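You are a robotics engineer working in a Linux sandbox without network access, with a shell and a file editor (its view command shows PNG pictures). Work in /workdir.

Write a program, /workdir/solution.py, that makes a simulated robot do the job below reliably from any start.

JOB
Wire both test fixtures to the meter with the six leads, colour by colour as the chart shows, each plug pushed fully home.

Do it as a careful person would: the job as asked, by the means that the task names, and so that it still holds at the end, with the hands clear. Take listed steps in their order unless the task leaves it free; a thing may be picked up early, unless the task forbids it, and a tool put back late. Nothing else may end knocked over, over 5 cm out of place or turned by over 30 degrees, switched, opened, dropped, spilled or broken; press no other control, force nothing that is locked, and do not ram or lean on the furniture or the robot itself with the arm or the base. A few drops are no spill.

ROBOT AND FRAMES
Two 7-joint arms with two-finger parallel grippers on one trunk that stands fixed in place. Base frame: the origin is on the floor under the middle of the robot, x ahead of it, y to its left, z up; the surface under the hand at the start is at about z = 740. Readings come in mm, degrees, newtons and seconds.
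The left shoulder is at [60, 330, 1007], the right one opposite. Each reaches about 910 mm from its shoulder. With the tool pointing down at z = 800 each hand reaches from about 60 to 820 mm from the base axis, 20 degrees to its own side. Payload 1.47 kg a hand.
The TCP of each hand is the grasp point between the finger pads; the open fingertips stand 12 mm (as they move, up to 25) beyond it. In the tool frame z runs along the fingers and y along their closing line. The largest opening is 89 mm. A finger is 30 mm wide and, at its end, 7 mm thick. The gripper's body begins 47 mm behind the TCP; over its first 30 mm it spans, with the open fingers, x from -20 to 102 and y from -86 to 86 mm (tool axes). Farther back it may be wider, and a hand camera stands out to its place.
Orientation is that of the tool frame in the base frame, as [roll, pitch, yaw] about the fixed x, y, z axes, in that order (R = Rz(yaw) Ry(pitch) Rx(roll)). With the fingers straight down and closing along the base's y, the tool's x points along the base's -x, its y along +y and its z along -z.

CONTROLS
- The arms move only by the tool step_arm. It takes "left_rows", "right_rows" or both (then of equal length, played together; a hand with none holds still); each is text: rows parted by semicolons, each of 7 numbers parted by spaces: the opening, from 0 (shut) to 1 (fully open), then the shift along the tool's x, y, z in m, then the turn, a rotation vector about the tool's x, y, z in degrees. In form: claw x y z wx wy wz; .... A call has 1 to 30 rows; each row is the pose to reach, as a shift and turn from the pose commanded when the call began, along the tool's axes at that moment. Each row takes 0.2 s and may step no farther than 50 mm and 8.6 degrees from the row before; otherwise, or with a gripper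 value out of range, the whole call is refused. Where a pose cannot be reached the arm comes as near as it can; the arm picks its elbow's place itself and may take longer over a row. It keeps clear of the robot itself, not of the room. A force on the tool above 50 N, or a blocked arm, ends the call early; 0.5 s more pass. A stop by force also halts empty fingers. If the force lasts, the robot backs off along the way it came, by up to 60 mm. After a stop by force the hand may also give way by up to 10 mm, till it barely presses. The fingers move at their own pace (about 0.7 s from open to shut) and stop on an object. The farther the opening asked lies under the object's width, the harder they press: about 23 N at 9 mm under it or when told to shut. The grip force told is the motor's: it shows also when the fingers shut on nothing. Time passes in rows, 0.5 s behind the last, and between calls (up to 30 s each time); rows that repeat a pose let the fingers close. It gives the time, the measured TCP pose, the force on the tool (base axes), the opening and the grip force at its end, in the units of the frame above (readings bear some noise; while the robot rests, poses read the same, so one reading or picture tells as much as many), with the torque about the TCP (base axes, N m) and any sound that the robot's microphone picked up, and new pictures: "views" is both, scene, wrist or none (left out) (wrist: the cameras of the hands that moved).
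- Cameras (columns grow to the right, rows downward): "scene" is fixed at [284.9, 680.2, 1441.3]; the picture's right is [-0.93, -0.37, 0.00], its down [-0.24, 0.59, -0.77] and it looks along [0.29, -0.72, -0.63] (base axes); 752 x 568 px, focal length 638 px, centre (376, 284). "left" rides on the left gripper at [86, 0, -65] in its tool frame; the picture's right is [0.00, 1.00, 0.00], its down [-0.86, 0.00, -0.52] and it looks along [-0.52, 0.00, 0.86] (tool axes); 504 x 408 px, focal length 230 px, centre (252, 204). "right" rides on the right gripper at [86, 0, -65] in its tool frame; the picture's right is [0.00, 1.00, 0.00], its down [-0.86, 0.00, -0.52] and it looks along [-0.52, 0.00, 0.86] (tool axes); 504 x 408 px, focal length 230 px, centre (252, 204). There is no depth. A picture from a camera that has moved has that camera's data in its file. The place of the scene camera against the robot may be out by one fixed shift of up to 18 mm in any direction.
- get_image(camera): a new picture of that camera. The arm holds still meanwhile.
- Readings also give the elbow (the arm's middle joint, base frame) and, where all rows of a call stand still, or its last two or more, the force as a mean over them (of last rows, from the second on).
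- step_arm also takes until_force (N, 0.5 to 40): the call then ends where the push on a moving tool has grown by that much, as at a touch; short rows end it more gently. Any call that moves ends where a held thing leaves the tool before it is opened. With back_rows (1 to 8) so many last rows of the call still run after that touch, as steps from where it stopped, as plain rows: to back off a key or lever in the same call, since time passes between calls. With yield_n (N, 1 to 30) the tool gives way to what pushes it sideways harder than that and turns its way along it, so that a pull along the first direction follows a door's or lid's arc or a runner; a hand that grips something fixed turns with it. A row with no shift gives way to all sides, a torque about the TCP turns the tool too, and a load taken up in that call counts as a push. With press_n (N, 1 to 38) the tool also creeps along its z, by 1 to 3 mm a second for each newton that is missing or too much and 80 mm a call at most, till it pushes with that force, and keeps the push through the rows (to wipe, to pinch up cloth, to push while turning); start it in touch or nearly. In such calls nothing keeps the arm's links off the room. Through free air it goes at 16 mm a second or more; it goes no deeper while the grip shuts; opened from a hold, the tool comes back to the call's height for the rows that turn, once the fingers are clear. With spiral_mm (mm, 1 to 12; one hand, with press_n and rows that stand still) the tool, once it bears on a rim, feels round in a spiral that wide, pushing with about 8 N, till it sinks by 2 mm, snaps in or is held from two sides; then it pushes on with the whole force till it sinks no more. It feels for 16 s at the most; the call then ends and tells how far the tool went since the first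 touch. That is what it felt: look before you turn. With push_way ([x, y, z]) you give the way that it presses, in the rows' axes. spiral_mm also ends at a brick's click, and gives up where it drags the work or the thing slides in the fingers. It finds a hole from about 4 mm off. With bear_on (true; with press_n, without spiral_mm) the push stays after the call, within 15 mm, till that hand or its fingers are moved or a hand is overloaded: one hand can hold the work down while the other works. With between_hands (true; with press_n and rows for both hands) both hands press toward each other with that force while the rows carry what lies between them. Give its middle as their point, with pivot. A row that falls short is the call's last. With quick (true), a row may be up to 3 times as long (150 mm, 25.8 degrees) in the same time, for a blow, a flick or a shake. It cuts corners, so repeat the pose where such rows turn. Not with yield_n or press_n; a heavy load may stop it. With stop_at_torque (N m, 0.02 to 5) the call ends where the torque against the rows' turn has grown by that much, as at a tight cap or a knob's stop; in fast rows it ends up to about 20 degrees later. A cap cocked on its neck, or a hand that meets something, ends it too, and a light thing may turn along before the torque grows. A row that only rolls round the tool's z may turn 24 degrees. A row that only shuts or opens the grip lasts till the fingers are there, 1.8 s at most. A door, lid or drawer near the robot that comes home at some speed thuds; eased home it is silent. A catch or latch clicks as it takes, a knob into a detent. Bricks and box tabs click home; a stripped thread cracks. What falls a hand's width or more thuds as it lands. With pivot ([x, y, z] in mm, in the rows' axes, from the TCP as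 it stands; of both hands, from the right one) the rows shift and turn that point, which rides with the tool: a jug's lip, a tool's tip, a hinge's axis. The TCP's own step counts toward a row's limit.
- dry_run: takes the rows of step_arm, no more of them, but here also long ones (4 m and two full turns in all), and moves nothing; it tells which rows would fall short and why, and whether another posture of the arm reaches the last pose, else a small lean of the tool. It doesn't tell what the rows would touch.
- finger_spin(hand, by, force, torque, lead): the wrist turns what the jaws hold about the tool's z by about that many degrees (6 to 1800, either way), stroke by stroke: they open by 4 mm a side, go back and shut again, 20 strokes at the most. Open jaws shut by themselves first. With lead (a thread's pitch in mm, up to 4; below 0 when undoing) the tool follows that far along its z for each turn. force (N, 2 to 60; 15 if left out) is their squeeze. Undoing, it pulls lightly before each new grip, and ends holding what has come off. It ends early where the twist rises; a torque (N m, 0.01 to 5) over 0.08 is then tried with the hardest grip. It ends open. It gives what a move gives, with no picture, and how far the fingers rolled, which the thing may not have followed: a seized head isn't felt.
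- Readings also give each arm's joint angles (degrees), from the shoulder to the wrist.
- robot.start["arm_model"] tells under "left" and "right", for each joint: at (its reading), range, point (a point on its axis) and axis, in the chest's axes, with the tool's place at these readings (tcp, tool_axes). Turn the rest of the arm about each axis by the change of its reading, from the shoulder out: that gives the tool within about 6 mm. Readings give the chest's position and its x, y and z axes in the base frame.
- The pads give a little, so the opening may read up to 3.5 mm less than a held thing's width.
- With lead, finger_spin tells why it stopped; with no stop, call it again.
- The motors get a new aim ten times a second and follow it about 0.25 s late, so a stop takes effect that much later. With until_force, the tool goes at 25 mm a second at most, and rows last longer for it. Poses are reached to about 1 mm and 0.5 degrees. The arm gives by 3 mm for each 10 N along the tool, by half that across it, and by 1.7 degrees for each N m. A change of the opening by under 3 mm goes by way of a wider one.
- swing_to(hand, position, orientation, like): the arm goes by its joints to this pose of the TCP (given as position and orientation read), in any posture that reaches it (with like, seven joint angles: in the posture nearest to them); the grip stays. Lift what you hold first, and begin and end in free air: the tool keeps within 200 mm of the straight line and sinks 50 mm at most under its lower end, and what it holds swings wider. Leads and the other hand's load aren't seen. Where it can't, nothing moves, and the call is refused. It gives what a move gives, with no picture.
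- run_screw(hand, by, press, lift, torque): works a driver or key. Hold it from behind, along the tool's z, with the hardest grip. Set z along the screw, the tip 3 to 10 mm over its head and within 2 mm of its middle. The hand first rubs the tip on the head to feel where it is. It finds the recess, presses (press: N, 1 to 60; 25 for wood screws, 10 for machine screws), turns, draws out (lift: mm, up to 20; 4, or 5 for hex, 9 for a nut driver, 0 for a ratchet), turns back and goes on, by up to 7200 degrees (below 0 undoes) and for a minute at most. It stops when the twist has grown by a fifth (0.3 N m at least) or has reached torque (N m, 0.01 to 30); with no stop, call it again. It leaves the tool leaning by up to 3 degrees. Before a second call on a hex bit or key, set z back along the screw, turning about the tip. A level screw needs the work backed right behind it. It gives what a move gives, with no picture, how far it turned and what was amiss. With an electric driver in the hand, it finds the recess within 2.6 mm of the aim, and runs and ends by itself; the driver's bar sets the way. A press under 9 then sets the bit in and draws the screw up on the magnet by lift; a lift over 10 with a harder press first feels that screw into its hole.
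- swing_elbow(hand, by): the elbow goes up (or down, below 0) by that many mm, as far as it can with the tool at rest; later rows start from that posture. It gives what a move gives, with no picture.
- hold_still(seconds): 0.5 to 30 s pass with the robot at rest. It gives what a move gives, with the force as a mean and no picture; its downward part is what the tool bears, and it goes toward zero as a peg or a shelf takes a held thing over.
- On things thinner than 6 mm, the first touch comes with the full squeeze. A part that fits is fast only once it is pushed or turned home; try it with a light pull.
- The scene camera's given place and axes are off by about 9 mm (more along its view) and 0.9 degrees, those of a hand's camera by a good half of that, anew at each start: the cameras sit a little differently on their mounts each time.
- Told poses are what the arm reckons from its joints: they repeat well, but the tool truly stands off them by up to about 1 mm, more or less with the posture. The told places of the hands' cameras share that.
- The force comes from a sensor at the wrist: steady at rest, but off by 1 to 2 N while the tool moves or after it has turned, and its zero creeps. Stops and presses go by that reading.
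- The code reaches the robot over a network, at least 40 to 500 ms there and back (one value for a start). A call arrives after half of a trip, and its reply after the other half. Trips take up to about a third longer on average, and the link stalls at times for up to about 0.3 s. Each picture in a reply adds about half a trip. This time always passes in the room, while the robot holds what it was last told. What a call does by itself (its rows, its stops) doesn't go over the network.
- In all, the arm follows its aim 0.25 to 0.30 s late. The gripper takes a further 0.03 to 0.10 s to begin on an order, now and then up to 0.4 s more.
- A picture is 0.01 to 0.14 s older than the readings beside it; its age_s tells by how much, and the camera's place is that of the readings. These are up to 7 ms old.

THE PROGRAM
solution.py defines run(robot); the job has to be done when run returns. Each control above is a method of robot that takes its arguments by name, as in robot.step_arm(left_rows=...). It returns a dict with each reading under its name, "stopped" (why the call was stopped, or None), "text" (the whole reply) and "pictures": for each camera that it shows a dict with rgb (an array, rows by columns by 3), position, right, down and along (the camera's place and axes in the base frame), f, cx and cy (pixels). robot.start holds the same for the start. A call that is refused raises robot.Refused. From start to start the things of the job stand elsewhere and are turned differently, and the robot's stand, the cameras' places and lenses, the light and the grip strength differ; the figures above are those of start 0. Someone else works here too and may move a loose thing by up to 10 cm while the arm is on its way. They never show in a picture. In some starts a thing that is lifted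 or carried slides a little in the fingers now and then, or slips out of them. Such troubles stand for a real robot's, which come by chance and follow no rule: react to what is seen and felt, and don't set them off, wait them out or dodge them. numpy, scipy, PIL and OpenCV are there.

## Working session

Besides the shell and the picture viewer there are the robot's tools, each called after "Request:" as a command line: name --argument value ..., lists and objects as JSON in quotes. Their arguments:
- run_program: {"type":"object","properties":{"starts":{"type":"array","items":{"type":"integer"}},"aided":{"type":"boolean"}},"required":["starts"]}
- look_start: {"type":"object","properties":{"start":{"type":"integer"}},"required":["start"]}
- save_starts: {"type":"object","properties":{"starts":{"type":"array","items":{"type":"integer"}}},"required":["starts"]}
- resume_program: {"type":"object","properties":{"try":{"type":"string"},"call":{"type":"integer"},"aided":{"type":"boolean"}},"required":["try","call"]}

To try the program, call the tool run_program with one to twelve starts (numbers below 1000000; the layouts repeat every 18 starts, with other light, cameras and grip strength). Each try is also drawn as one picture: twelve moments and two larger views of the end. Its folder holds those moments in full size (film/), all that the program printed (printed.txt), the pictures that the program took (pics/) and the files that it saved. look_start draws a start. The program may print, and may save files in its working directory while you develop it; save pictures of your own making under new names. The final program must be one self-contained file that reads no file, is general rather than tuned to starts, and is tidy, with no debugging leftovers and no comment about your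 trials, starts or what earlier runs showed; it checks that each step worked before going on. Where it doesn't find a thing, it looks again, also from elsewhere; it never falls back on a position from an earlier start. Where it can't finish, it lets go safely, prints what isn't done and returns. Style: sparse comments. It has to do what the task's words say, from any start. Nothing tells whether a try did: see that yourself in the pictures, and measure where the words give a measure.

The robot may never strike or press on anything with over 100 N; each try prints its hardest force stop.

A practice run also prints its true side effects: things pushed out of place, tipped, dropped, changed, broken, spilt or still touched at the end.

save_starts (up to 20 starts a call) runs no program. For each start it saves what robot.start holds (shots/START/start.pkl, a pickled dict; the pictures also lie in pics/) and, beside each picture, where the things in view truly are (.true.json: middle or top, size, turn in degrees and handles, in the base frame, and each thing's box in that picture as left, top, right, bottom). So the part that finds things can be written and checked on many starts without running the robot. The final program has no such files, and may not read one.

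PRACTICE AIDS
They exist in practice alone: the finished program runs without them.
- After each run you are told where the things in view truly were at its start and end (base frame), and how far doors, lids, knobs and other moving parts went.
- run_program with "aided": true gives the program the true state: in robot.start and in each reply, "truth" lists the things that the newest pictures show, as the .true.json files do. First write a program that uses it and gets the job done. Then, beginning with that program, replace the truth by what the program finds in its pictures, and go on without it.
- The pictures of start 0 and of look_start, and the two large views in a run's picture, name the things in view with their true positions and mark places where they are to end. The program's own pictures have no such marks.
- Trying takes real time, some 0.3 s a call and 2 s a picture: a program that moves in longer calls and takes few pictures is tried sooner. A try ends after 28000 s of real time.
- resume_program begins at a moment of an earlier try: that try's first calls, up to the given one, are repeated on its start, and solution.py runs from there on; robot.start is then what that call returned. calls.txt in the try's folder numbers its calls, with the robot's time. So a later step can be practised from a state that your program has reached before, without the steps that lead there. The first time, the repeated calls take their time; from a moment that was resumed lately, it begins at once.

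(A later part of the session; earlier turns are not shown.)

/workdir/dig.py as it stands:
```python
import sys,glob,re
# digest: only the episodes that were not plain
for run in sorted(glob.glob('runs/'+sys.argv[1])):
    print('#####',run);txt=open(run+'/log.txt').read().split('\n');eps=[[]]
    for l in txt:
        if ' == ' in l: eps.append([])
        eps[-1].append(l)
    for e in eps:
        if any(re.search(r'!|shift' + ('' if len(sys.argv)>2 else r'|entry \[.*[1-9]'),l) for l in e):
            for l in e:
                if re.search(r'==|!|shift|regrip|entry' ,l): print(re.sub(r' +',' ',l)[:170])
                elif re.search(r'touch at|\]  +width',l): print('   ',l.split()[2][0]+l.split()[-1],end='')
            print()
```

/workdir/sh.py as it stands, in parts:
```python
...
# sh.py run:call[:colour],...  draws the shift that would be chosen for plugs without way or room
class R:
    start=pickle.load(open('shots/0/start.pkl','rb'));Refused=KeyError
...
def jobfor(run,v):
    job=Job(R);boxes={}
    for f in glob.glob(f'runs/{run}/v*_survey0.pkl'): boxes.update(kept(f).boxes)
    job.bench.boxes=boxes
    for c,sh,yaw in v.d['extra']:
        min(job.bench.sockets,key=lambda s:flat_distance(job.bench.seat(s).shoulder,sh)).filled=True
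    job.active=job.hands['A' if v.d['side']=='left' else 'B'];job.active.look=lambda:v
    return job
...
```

Request:
run_program --starts '[26,29,30,31,33,34,35]' --aided true

```text
start 26: the program ran to its end; ended at 715 s after 423 calls; force stops 0; side effects: none; picture: runs/015_start26/film.png
truly, at the start (base frame, mm): red test lead middle [446.0, 117.0, 743.0]; red plug middle [552.0, 202.0, 746.0], turned -64.0 degrees; red plug middle [580.0, 145.0, 746.0], turned -67.0 degrees; black test lead middle [429.0, -87.0, 743.0]; black plug middle [565.0, -93.0, 746.0], turned -106.0 degrees; black plug middle [547.0, -154.0, 746.0], turned -106.0 degrees; yellow test lead middle [377.0, 54.0, 743.0]; yellow plug middle [511.0, 28.0, 746.0], turned -112.0 degrees; yellow plug middle [484.0, -30.0, 746.0], turned -115.0 degrees; yellow test lead middle [401.0, -194.0, 743.0]; yellow plug middle [535.0, -220.0, 746.0], turned -115.0 degrees; yellow plug middle [508.0, -278.0, 746.0], turned -115.0 degrees; black test lead middle [401.0, -456.0, 743.0]; black plug middle [536.0, -441.0, 746.0], turned -98.0 degrees; black plug middle [528.0, -505.0, 746.0], turned -98.0 degrees; red test lead middle [355.0, -375.0, 743.0]
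truly, at the end (base frame, mm): red test lead middle [489.0, -4.0, 760.0]; red plug middle [619.0, 82.0, 782.0], turned -80.0 degrees; red plug middle [611.0, -83.0, 782.0], turned -91.0 degrees; black test lead middle [498.0, -54.0, 762.0]; black plug middle [625.0, 46.0, 782.0], turned -80.0 degrees; black plug middle [610.0, -119.0, 782.0], turned -91.0 degrees; yellow test lead middle [498.0, -68.0, 756.0]; yellow plug middle [631.0, 11.0, 782.0], turned -80.0 degrees; yellow plug middle [609.0, -155.0, 782.0], turned -91.0 degrees; yellow test lead middle [496.0, -322.0, 762.0]; yellow plug middle [606.0, -299.0, 782.0], turned -91.0 degrees; yellow plug middle [615.0, -422.0, 782.0], turned -88.0 degrees; black test lead middle [494.0, -367.0, 761.0]; black plug middle [607.0, -263.0, 782.0], turned -91.0 degrees; black plug middle [616.0, -458.0, 782.0], turned -88.0 degrees; red test lead middle [502.0, -358.0, 762.0]
All twelve plugs are home.

start 29: the program ran to its end; ended at 675 s after 348 calls; force stops 0; side effects: none; picture: runs/015_start29/film.png
truly, at the start (base frame, mm): red test lead middle [510.0, 110.0, 743.0]; red plug middle [623.0, 186.0, 746.0], turned -69.0 degrees; red plug middle [645.0, 126.0, 746.0], turned -69.0 degrees; black test lead middle [510.0, -178.0, 744.0]; black plug middle [616.0, -91.0, 746.0], turned -67.0 degrees; black plug middle [642.0, -149.0, 746.0], turned -67.0 degrees; yellow test lead middle [463.0, 35.0, 743.0]; yellow plug middle [595.0, 28.0, 746.0], turned -104.0 degrees; yellow plug middle [586.0, -32.0, 746.0], turned -107.0 degrees; yellow test lead middle [511.0, -209.0, 744.0]; yellow plug middle [646.0, -224.0, 746.0], turned -110.0 degrees; yellow plug middle [625.0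, -284.0, 746.0], turned -106.0 degrees; black test lead middle [439.0, -518.0, 743.0]; black plug middle [569.0, -477.0, 746.0], turned -86.0 degrees; black plug middle [573.0, -541.0, 746.0], turned -86.0 degrees; red test lead middle [521.0, -329.0, 743.0]
truly, at the end (base frame, mm): red test lead middle [584.0, -10.0, 760.0]; red plug middle [705.0, 83.0, 782.0], turned -65.0 degrees; red plug middle [700.0, -85.0, 782.0], turned -89.0 degrees; black test lead middle [588.0, -41.0, 759.0]; black plug middle [720.0, 51.0, 782.0], turned -65.0 degrees; black plug middle [701.0, -121.0, 782.0], turned -89.0 degrees; yellow test lead middle [599.0, -78.0, 761.0]; yellow plug middle [736.0, 18.0, 782.0], turned -65.0 degrees; yellow plug middle [702.0, -157.0, 782.0], turned -89.0 degrees; yellow test lead middle [581.0, -348.0, 759.0]; yellow plug middle [704.0, -301.0, 782.0], turned -89.0 degrees; yellow plug middle [714.0, -411.0, 782.0], turned -104.0 degrees; black test lead middle [623.0, -304.0, 771.0]; black plug middle [704.0, -265.0, 782.0], turned -89.0 degrees; black plug middle [705.0, -445.0, 782.0], turned -104.0 degrees; red test lead middle [585.0, -348.0, 759.0]
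All twelve plugs are home.

start 30: the program ran to its end; ended at 510 s after 289 calls; force stops 0; side effects: none; picture: runs/015_start30/film.png
truly, at the start (base frame, mm): red test lead middle [432.0, 223.0, 743.0]; red plug middle [551.0, 289.0, 746.0], turned -74.0 degrees; red plug middle [569.0, 228.0, 746.0], turned -74.0 degrees; black test lead middle [438.0, -37.0, 744.0]; black plug middle [558.0, 23.0, 746.0], turned -74.0 degrees; black plug middle [575.0, -39.0, 746.0], turned -81.0 degrees; yellow test lead middle [463.0, 72.0, 743.0]; yellow plug middle [570.0, 156.0, 746.0], turned -65.0 degrees; yellow plug middle [596.0, 98.0, 746.0], turned -65.0 degrees; yellow test lead middle [436.0, -99.0, 743.0]; yellow plug middle [570.0, -94.0, 746.0], turned -93.0 degrees; yellow plug middle [561.0, -154.0, 746.0], turned -101.0 degrees; black test lead middle [410.0, -437.0, 743.0]; black plug middle [530.0, -371.0, 746.0], turned -75.0 degrees; black plug middle [547.0, -433.0, 746.0], turned -75.0 degrees; red test lead middle [426.0, -283.0, 743.0]
truly, at the end (base frame, mm): red test lead middle [543.0, 119.0, 761.0]; red plug middle [672.0, 206.0, 782.0], turned -93.0 degrees; red plug middle [664.0, 25.0, 782.0], turned -94.0 degrees; black test lead middle [542.0, 76.0, 761.0]; black plug middle [670.0, 170.0, 782.0], turned -92.0 degrees; black plug middle [662.0, -11.0, 782.0], turned -94.0 degrees; yellow test lead middle [541.0, 59.0, 760.0]; yellow plug middle [669.0, 134.0, 782.0], turned -92.0 degrees; yellow plug middle [660.0, -47.0, 782.0], turned -94.0 degrees; yellow test lead middle [523.0, -222.0, 758.0]; yellow plug middle [651.0, -190.0, 782.0], turned -94.0 degrees; yellow plug middle [650.0, -287.0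, 782.0], turned -97.0 degrees; black test lead middle [546.0, -224.0, 766.0]; black plug middle [653.0, -155.0, 782.0], turned -93.0 degrees; black plug middle [646.0, -322.0, 782.0], turned -97.0 degrees; red test lead middle [532.0, -230.0, 761.0]
All twelve plugs are home.

start 31: the program ran to its end; ended at 615 s after 293 calls; force stops 0; side effects: none; picture: runs/015_start31/film.png
truly, at the start (base frame, mm): red test lead middle [390.0, 250.0, 743.0]; red plug middle [504.0, 329.0, 746.0], turned -72.0 degrees; red plug middle [523.0, 268.0, 746.0], turned -71.0 degrees; black test lead middle [435.0, 92.0, 743.0]; black plug middle [572.0, 95.0, 746.0], turned -102.0 degrees; black plug middle [558.0, 33.0, 746.0], turned -102.0 degrees; yellow test lead middle [445.0, 228.0, 743.0]; yellow plug middle [582.0, 225.0, 746.0], turned -105.0 degrees; yellow plug middle [563.0, 164.0, 746.0], turned -103.0 degrees; yellow test lead middle [423.0, -43.0, 744.0]; yellow plug middle [543.0, -6.0, 746.0], turned 111.0 degrees; yellow plug middle [551.0, -85.0, 746.0], turned 68.0 degrees; black test lead middle [471.0, -269.0, 743.0]; black plug middle [605.0, -296.0, 746.0], turned -115.0 degrees; black plug middle [578.0, -354.0, 746.0], turned -115.0 degrees; red test lead middle [425.0, -180.0, 743.0]
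truly, at the end (base frame, mm): red test lead middle [541.0, 229.0, 761.0]; red plug middle [675.0, 322.0, 782.0], turned -85.0 degrees; red plug middle [654.0, 129.0, 782.0], turned -90.0 degrees; black test lead middle [544.0, 187.0, 759.0]; black plug middle [679.0, 286.0, 782.0], turned -84.0 degrees; black plug middle [653.0, 93.0, 782.0], turned -91.0 degrees; yellow test lead middle [545.0, 163.0, 760.0]; yellow plug middle [682.0, 250.0, 782.0], turned -84.0 degrees; yellow plug middle [653.0, 57.0, 782.0], turned -91.0 degrees; yellow test lead middle [528.0, -130.0, 760.0]; yellow plug middle [652.0, -87.0, 782.0], turned 89.0 degrees; yellow plug middle [646.0, -183.0, 782.0], turned 87.0 degrees; black test lead middle [548.0, -117.0, 772.0]; black plug middle [652.0, -51.0, 782.0], turned -90.0 degrees; black plug middle [644.0, -219.0, 782.0], turned -93.0 degrees; red test lead middle [537.0, -147.0, 763.0]
All twelve plugs are home.

start 33: the program ran to its end; ended at 682 s after 354 calls; force stops 0; side effects: none; picture: runs/015_start33/film.png
truly, at the start (base frame, mm): red test lead middle [338.0, 383.0, 743.0]; red plug middle [472.0, 405.0, 746.0], turned -94.0 degrees; red plug middle [467.0, 342.0, 746.0], turned -94.0 degrees; black test lead middle [321.0, 96.0, 743.0]; black plug middle [456.0, 115.0, 746.0], turned -96.0 degrees; black plug middle [449.0, 51.0, 746.0], turned -96.0 degrees; yellow test lead middle [346.0, 190.0, 743.0]; yellow plug middle [479.0, 218.0, 746.0], turned -92.0 degrees; yellow plug middle [477.0, 154.0, 746.0], turned -92.0 degrees; yellow test lead middle [401.0, -17.0, 743.0]; yellow plug middle [535.0, 8.0, 746.0], turned -93.0 degrees; yellow plug middle [531.0, -56.0, 746.0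], turned -93.0 degrees; black test lead middle [316.0, -273.0, 743.0]; black plug middle [451.0, -255.0, 746.0], turned -96.0 degrees; black plug middle [445.0, -318.0, 746.0], turned -96.0 degrees; red test lead middle [393.0, -161.0, 743.0]
truly, at the end (base frame, mm): red test lead middle [478.0, 198.0, 767.0]; red plug middle [571.0, 313.0, 782.0], turned -79.0 degrees; red plug middle [573.0, 123.0, 782.0], turned -90.0 degrees; black test lead middle [453.0, 171.0, 760.0]; black plug middle [578.0, 278.0, 782.0], turned -79.0 degrees; black plug middle [574.0, 87.0, 782.0], turned -90.0 degrees; yellow test lead middle [457.0, 143.0, 759.0]; yellow plug middle [585.0, 242.0, 782.0], turned -79.0 degrees; yellow test lead middle [451.0, -149.0, 753.0]; yellow plug middle [573.0, -93.0, 782.0], turned -90.0 degrees; yellow plug middle [562.0, -218.0, 782.0], turned -86.0 degrees; black test lead middle [448.0, -153.0, 760.0]; black plug middle [574.0, -57.0, 782.0], turned -90.0 degrees; black plug middle [565.0, -254.0, 782.0], turned -85.0 degrees; red test lead middle [461.0, -160.0, 762.0]; red plug middle [573.0, -21.0, 782.0], turned -90.0 degrees
All twelve plugs are home.

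start 34: the program ran to its end; ended at 531 s after 284 calls; force stops 0; side effects: none; picture: runs/015_start34/film.png
truly, at the start (base frame, mm): red test lead middle [464.0, 263.0, 743.0]; red plug middle [598.0, 238.0, 746.0], turned -114.0 degrees; red plug middle [572.0, 180.0, 746.0], turned -114.0 degrees; black test lead middle [466.0, -53.0, 743.0]; black plug middle [600.0, -29.0, 746.0], turned -94.0 degrees; black plug middle [596.0, -93.0, 746.0], turned -94.0 degrees; yellow test lead middle [420.0, 74.0, 743.0]; yellow plug middle [554.0, 100.0, 746.0], turned -92.0 degrees; yellow plug middle [551.0, 36.0, 746.0], turned -92.0 degrees; yellow test lead middle [427.0, -163.0, 743.0]; yellow plug middle [563.0, -158.0, 746.0], turned -102.0 degrees; yellow plug middle [550.0, -221.0, 746.0], turned -102.0 degrees; black test lead middle [452.0, -420.0, 743.0]; black plug middle [588.0, -405.0, 746.0], turned -97.0 degrees; black plug middle [580.0, -469.0, 746.0], turned -97.0 degrees; red test lead middle [426.0, -259.0, 743.0]
truly, at the end (base frame, mm): red test lead middle [560.0, 44.0, 767.0]; red plug middle [663.0, 150.0, 782.0], turned -73.0 degrees; red plug middle [653.0, -21.0, 782.0], turned -85.0 degrees; black test lead middle [543.0, 7.0, 759.0]; black plug middle [673.0, 116.0, 782.0], turned -74.0 degrees; black plug middle [656.0, -57.0, 782.0], turned -86.0 degrees; yellow test lead middle [548.0, -7.0, 760.0]; yellow plug middle [683.0, 81.0, 782.0], turned -73.0 degrees; yellow plug middle [659.0, -92.0, 782.0], turned -86.0 degrees; yellow test lead middle [538.0, -271.0, 758.0]; yellow plug middle [670.0, -236.0, 782.0], turned -86.0 degrees; yellow plug middle [663.0, -321.0, 782.0], turned -101.0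 degrees; black test lead middle [556.0, -262.0, 769.0]; black plug middle [667.0, -200.0, 782.0], turned -85.0 degrees; black plug middle [656.0, -356.0, 782.0], turned -101.0 degrees; red test lead middle [537.0, -270.0, 762.0]
All twelve plugs are home.

start 35: the program ran to its end; ended at 852 s after 465 calls; force stops 0; side effects: none; picture: runs/015_start35/film.png
truly, at the start (base frame, mm): red test lead middle [401.0, 141.0, 743.0]; red plug middle [534.0, 169.0, 746.0], turned -92.0 degrees; red plug middle [532.0, 105.0, 746.0], turned -92.0 degrees; black test lead middle [476.0, -118.0, 745.0]; black plug middle [577.0, -31.0, 746.0], turned -60.0 degrees; black plug middle [609.0, -87.0, 746.0], turned -60.0 degrees; yellow test lead middle [371.0, -48.0, 742.0]; yellow plug middle [503.0, -14.0, 746.0], turned -89.0 degrees; yellow plug middle [504.0, -78.0, 746.0], turned -89.0 degrees; yellow test lead middle [463.0, -166.0, 743.0]; yellow plug middle [599.0, -170.0, 746.0], turned -105.0 degrees; yellow plug middle [583.0, -231.0, 746.0], turned -105.0 degrees; black test lead middle [489.0, -405.0, 743.0]; black plug middle [625.0, -410.0, 746.0], turned -102.0 degrees; black plug middle [608.0, -471.0, 746.0], turned -106.0 degrees; red test lead middle [498.0, -342.0, 744.0]
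truly, at the end (base frame, mm): red test lead middle [539.0, 65.0, 760.0]; red plug middle [647.0, 169.0, 782.0], turned -92.0 degrees; red plug middle [674.0, -27.0, 782.0], turned -90.0 degrees; black test lead middle [537.0, 29.0, 763.0]; black plug middle [646.0, 133.0, 782.0], turned -92.0 degrees; black plug middle [673.0, -63.0, 782.0], turned -90.0 degrees; yellow test lead middle [537.0, -1.0, 760.0]; yellow plug middle [644.0, 97.0, 782.0], turned -92.0 degrees; yellow plug middle [673.0, -99.0, 782.0], turned -90.0 degrees; yellow test lead middle [548.0, -287.0, 756.0]; yellow plug middle [673.0, -243.0, 782.0], turned -90.0 degrees; yellow plug middle [678.0, -346.0, 782.0], turned -92.0 degrees; black test lead middle [573.0, -283.0, 767.0]; black plug middle [673.0, -207.0, 782.0], turned -90.0 degrees; black plug middle [677.0, -382.0, 782.0], turned -93.0 degrees; red test lead middle [568.0, -288.0, 756.0]
All twelve plugs are home.
```

```bash
cd /workdir; cp -r src src_015; python3 dig.py '015*' x | cut -c1-150 | grep -v '^$' | head -130
```

```text
##### runs/015_start26
[89 149] == black plug at meter B [ 529.5 -439. 746.9] -5.0
[91 153] right tilt 6 skew 0 room -1.0 entry [-0. -6.]
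    t0.7    w12.9[105 180] !probe [ 1.7 0.6 -0.4] [-0.3 0. -0.1] tilt 6 [-0.6 0.1 0. ]
[114 192] == red plug at meter B [ 544. -249. 746.9] 40.0
[116 196] right tilt 6 skew -12 room -1.0 entry [3. 6.]
    t1.2    t1.3    w12.9[128 210] !SETBACK the plug sits badly in the fingers
[139 231] == red plug at meter B [ 552.8 -236.2 746.9] 35.0
[139 231] shift: right hold 85 behind, skew 0 tilt 1 room 4.4, by [-50. 0. 0.] yaw -136 turn 0
    t0.6    w3.3
[158 270] == red plug at meter B [ 516.5 -235.5 746.9] 35.0
[160 274] right tilt 6 skew 0 room 19.1 entry [0. 0.]
    t0.7    w12.9[172 293] !probe [ 2.3 -0.3 0.1] [-0.4 0.5 0.3] tilt 6 [-0.6 0.1 0. ]
[284 475] == red plug at meter A [588. 151.2 746.9] 80.0
[284 475] shift: left hold 125 behind, skew 0 tilt 1 room -1.0, by [-131.6 47.9 0. ] yaw 63 turn 0
    t4.2    w3.3[292 489] !jerk after 5 [ 4. -0.3 0.6]
[293 491] !jerk after 2 [ 4.4 -0.7 1. ]
[304 510] == red plug at meter A [592. 127.2 746.9] 85.0
[304 510] shift: left hold 215 behind, skew 0 tilt 1 room -1.0, by [-138.2 164.7 0. ] yaw -32 turn 0
    t3.6    w2.7[312 523] !jerk after 15 [3.6 0.5 1.1]
[313 524] !jerk after 12 [3.3 0. 0.9]
[314 526] !jerk after 8 [ 3.5 -0.4 0.7]
[327 547] == red plug at meter A [599.8 158.2 746.9] 85.0
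[327 547] shift: left hold 160 behind, skew 0 tilt 1 room -1.0, by [-160.2 92.5 0. ] yaw 42 turn 0
    t4.6    w3.3[335 562] !jerk after 26 [3.1 0.4 1.2]
[336 563] !jerk after 5 [3.9 0.1 1. ]
[349 584] == red plug at meter A [604. 164.2 746.9] 70.0
[349 584] shift: left hold 95 behind, skew -24 tilt 1 room -1.0, by [-89.3 -32.5 0. ] yaw 42 turn 0
    t0.2    w2.7
##### runs/015_start29
[70 126] == yellow plug at meter B [ 645.8 -217.2 745.5] 20.0
[72 132] right tilt 6 skew 0 room 15.1 entry [0. 0.]
    t1.8    w13.0[84 154] !probe [-0.6 0.6 -1.3] [-1. 0. -0.1] tilt 6 [-1. -0.2 0. ]
[221 416] == yellow plug at fixture A3 [624.8 42. 746.8] 0.0
[223 420] left tilt 14 skew 0 room 0.2 entry [0. 0.]
    t0.6    w13.0[231 438] !caught [699. 0.2 786. ] [ 0. 0.4 -0.1]
[231 438] !SETBACK the lead is caught
[247 478] !move right [ 380. -400. 1029.2] -30 0 err 3.0 0.4 [0.6 0.1 0. ] None [-114.2, 57.9, 132.2, 126.6, -39.5, 98.0, -121.5]
[250 484] == red plug at meter A [646. 131.2 746.8] 60.0
[252 489] left tilt 18 skew 0 room 27.7 entry [0. 0.]
    t0.7    w13.0[264 517] !probe [ 9.8 0.2 -2.1] [-2.5 -0.6 -4.5] tilt 18 [-0.9 0.1 0. ]
[269 524] == yellow plug at fixture A3 [622. 27. 746.8] 65.0
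[269 524] shift: left hold 70 behind, skew 0 tilt 1 room 2.3, by [-30.9 3.7 0. ] yaw 66 turn 15
    t0.6    w2.5
##### runs/015_start30
[250 445] == red plug at fixture A1 [548. 287.2 747. ] 50.0
[252 448] left tilt 6 skew 0 room 42.0 entry [0. 0.]
    t0.7    w12.8[264 470] !probe [ 1.7 -0.7 -0.7] [-1. 0.2 0.6] tilt 6 [-1. -0.1 0. ]
##### runs/015_start31
[155 328] == yellow plug at fixture A3 [576.8 228. 746. ] -15.0
[157 333] left tilt 6 skew 0 room 29.2 entry [0. 0.]
    t1.3    w13.3[169 358] !probe [ 2.4 -0. -0.3] [-0.9 0.7 0.8] tilt 6 [-0.9 -0.2 0. ]
##### runs/015_start33
[52 91] == yellow plug at fixture B1 [530.2 -59.8 745.9] 30.0
[52 91] shift: right hold 45 behind, skew 0 tilt 1 room -1.0, by [-36.2 15.3 0. ] yaw 24 turn 14
    t8.6[56 103] !SETBACK the fingers came down on something
[84 158] == yellow plug at fixture B1 [533.5 -58.8 745.9] 35.0
[84 158] shift: right hold 105 behind, skew 0 tilt 1 room 7.8, by [-131.6 -47.9 0. ] yaw 22 turn 0
    t1.7    w2.0
[146 288] == red plug at meter B [ 558. -116. 745.9] -15.0
[146 288] shift: right hold 50 behind, skew 0 tilt 1 room -1.0, by [-33.9 -20. 0. ] yaw -6 turn -14
    t6.6    w0.0[151 299] !SETBACK the fingers shut on nothing
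[180 353] == red plug at meter B [ 555. -117.8 745.9] -5.0
[180 353] shift: right hold 65 behind, skew 0 tilt 1 room -1.0, by [-35.7 -17.5 0. ] yaw 5 turn -12
    t1.6    w2.7
[199 387] == red plug at meter B [ 534. -129. 745.9] 0.0
[201 392] right tilt 14 skew -12 room 3.0 entry [0. 0.]
    t1.1    w12.9[213 417] !probe [ 8.5 -0.5 0.4] [-0.8 -0.1 0.1] tilt 14 [-0.2 0.1 0. ]
[218 424] !push again [-23.8 0.1 -1.3] [-0.5 -0.1 0.1] snap
##### runs/015_start34
##### runs/015_start35
[70 115] == yellow plug at meter B [ 597.2 -164.8 746.9] 25.0
[72 121] right tilt 6 skew 0 room 32.5 entry [0. 0.]
    t0.8    w12.8[84 142] !probe [ 1.6 0.5 -0.2] [-1.1 0. 0.8] tilt 6 [-1. 0.1 0. ]
[131 219] == black plug at meter B [ 625.5 -405.8 746.9] -35.0
[131 219] shift: right hold 45 behind, skew 0 tilt 1 room -1.0, by [-24. -29. 0.] yaw -36 turn -15
    t6.4[135 229] !SETBACK the fingers came down on something
[145 248] == black plug at meter B [ 625. -405. 746.9] -35.0
[145 248] shift: right hold 80 behind, skew 0 tilt 1 room -1.0, by [-170. 0. 0.] yaw -27 turn 0
    t3.4    w0.0[150 259] !SETBACK the fingers shut on nothing
[160 277] == black plug at meter B [ 626.8 -404.8 746.9] -35.0
[160 277] shift: right hold 100 behind, skew 0 tilt 1 room -1.0, by [-152.6 -26.9 0. ] yaw -26 turn 0
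    t4.0    w2.0[168 290] !jerk after 10 [ 2.8 -1.3 1. ]
[169 292] !jerk after 6 [ 3.3 -1.9 1. ]
[180 310] == black plug at meter B [ 628.2 -405.8 746.9] -40.0
[180 310] shift: right hold 45 behind, skew 0 tilt 1 room -1.0, by [-23.4 -29.9 0. ] yaw -38 turn -14
    t7.2[184 321] !SETBACK the fingers came down on something
[193 338] == black plug at meter B [ 628.2 -405.5 746.9] -40.0
[193 338] shift: right hold 65 behind, skew 0 tilt 1 room -1.0, by [-20. -26.2 0. ] yaw -34 turn -14
    t6.4[197 348] !SETBACK the fingers came down on something
[206 365] == black plug at meter B [ 627.5 -405. 746.9] -40.0
[206 365] shift: right hold 65 behind, skew 0 tilt 1 room -1.0, by [-20. -26.2 0. ] yaw -32 turn -14
    t6.6[210 375] !SETBACK the fingers came down on something
[219 392] == black plug at meter B [ 627.5 -405. 746.9] -40.0
[219 392] shift: right hold 120 behind, skew 0 tilt 1 room -1.0, by [-69.3 -40. 0. ] yaw -18 turn 0
    t3.8    w4.4[227 410] !jerk after 4 [3.1 0. 1.1]
[228 411] !jerk after 2 [4. 0.1 1.3]
[239 430] == black plug at meter B [ 628. -405.5 746.9] -40.0
[239 430] shift: right hold 140 behind, skew 0 tilt 1 room -1.0, by [-47. -17.1 0. ] yaw -4 turn 0
    t6.6[243 440] !SETBACK the fingers came down on something
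[252 456] == black plug at meter B [ 628.5 -405.8 746.9] -40.0
[252 456] shift: right hold 185 behind, skew 0 tilt 1 room 8.7, by [ 58.1 -159.7 0. ] yaw -145 turn 0
    t0.7    w2.4
[399 733] == black plug at meter B [ 652.8 -401.8 746.9] 10.0
[399 733] shift: right hold 160 behind, skew 0 tilt 1 room 10.1, by [-38.3 32.1 0. ] yaw -2 turn 0
    t0.8    w2.4
[418 766] == black plug at meter B [ 619. -397.8 746.9] -25.0
[420 770] right tilt 14 skew 0 room -1.0 entry [-27. -36.]
    t0.8    t0.8    w12.8[437 807] !probe [ 9.9 0.2 -0.4] [-4.6 0. 1.6] tilt 14 [-1.3 -0.1 0. ]
[442 813] !push again [-34.3 0. -2.3] [-2. -1.4 2.1] snap
```

```bash
cd /workdir && sed -i 's/^class R:/import dev;dev.DBG={}\nclass R:/' sh.py && sed -i "s/for f in glob.glob(f'runs\/{run}\/v\*_survey0.pkl')/for f in sorted(glob.glob(f'runs\/{run}\/v*_survey0.pkl'))/" sh.py && python3 sh.py 015_start26:284:r,015_start26:327:r,015_start35:131:b,015_start35:219:b,015_start35:399:b,015_start33:52:y,015_start33:146:r | cut -c1-120
```

```text
015_start26:284:r red [588.2 151.5 746.3] 80.0 left 125.0 0 yaw 65 tilt 1 [-131.6   47.9    0. ] 1.0s
015_start26:284:r red [541.  194.  746.3] 65.0 left 0.0 0 yaw 65 tilt 1 [ -9.  -49.1   0. ] 0.5s
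015_start26:327:r red [600.  159.  746.3] 85.0 left 135.0 0 yaw 53 tilt 1 [-159.7   58.1    0. ] 1.0s
015_start26:327:r red [548.2 205.5 746.3] 65.0 left 5.0 0 yaw 65 tilt 1 [ -9.3 -48.9   0. ] 0.6s
015_start35:131:b black [603.  -89.5 746.3] 30.0 right 0.0 0 yaw 30 tilt 1 [-25.2 -42.8   0. ] 0.4s
015_start35:131:b black [ 625.5 -405.8  746.3] -35.0 right 45.0 0 yaw -36 tilt 1 [-23.9 -29.1   0. ] 0.9s
015_start35:131:b black [571.2 -34.5 746.3] 30.0 right 0.0 0 yaw 30 tilt 1 [46.9 17.2  0. ] 0.4s
015_start35:219:b black [604.5 -88.2 746.3] 30.0 right 0.0 0 yaw 30 tilt 1 [-25.2 -42.8   0. ] 0.4s
015_start35:219:b black [570.5 -34.8 746.3] 30.0 right 0.0 0 yaw 30 tilt 1 [49.1  8.9  0. ] 0.4s
015_start35:219:b black [ 627.8 -405.   746.3] -40.0 right 45.0 0 yaw -37 tilt 1 [-23.4 -29.9   0. ] 0.9s
015_start35:399:b black [ 653.5 -401.8  746.3] 10.0 right 160.0 0 yaw -0 tilt 1 [-38.3  32.1   0. ] 0.5s
015_start33:52:y yellow [530.2 -59.8 746.3] 30.0 right 55.0 0 yaw 24 tilt 1 [-34.9  13.1   0. ] 0.7s
015_start33:52:y yellow [472.5 153.  746.3] 0.0 right 0.0 0 yaw 0 tilt 1 [ 25.1 -42.6   0. ] 0.4s
015_start33:146:r red [ 558.  -116.   746.3] -15.0 right 50.0 0 yaw -7 tilt 1 [-34. -20.   0.] 0.5s
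```

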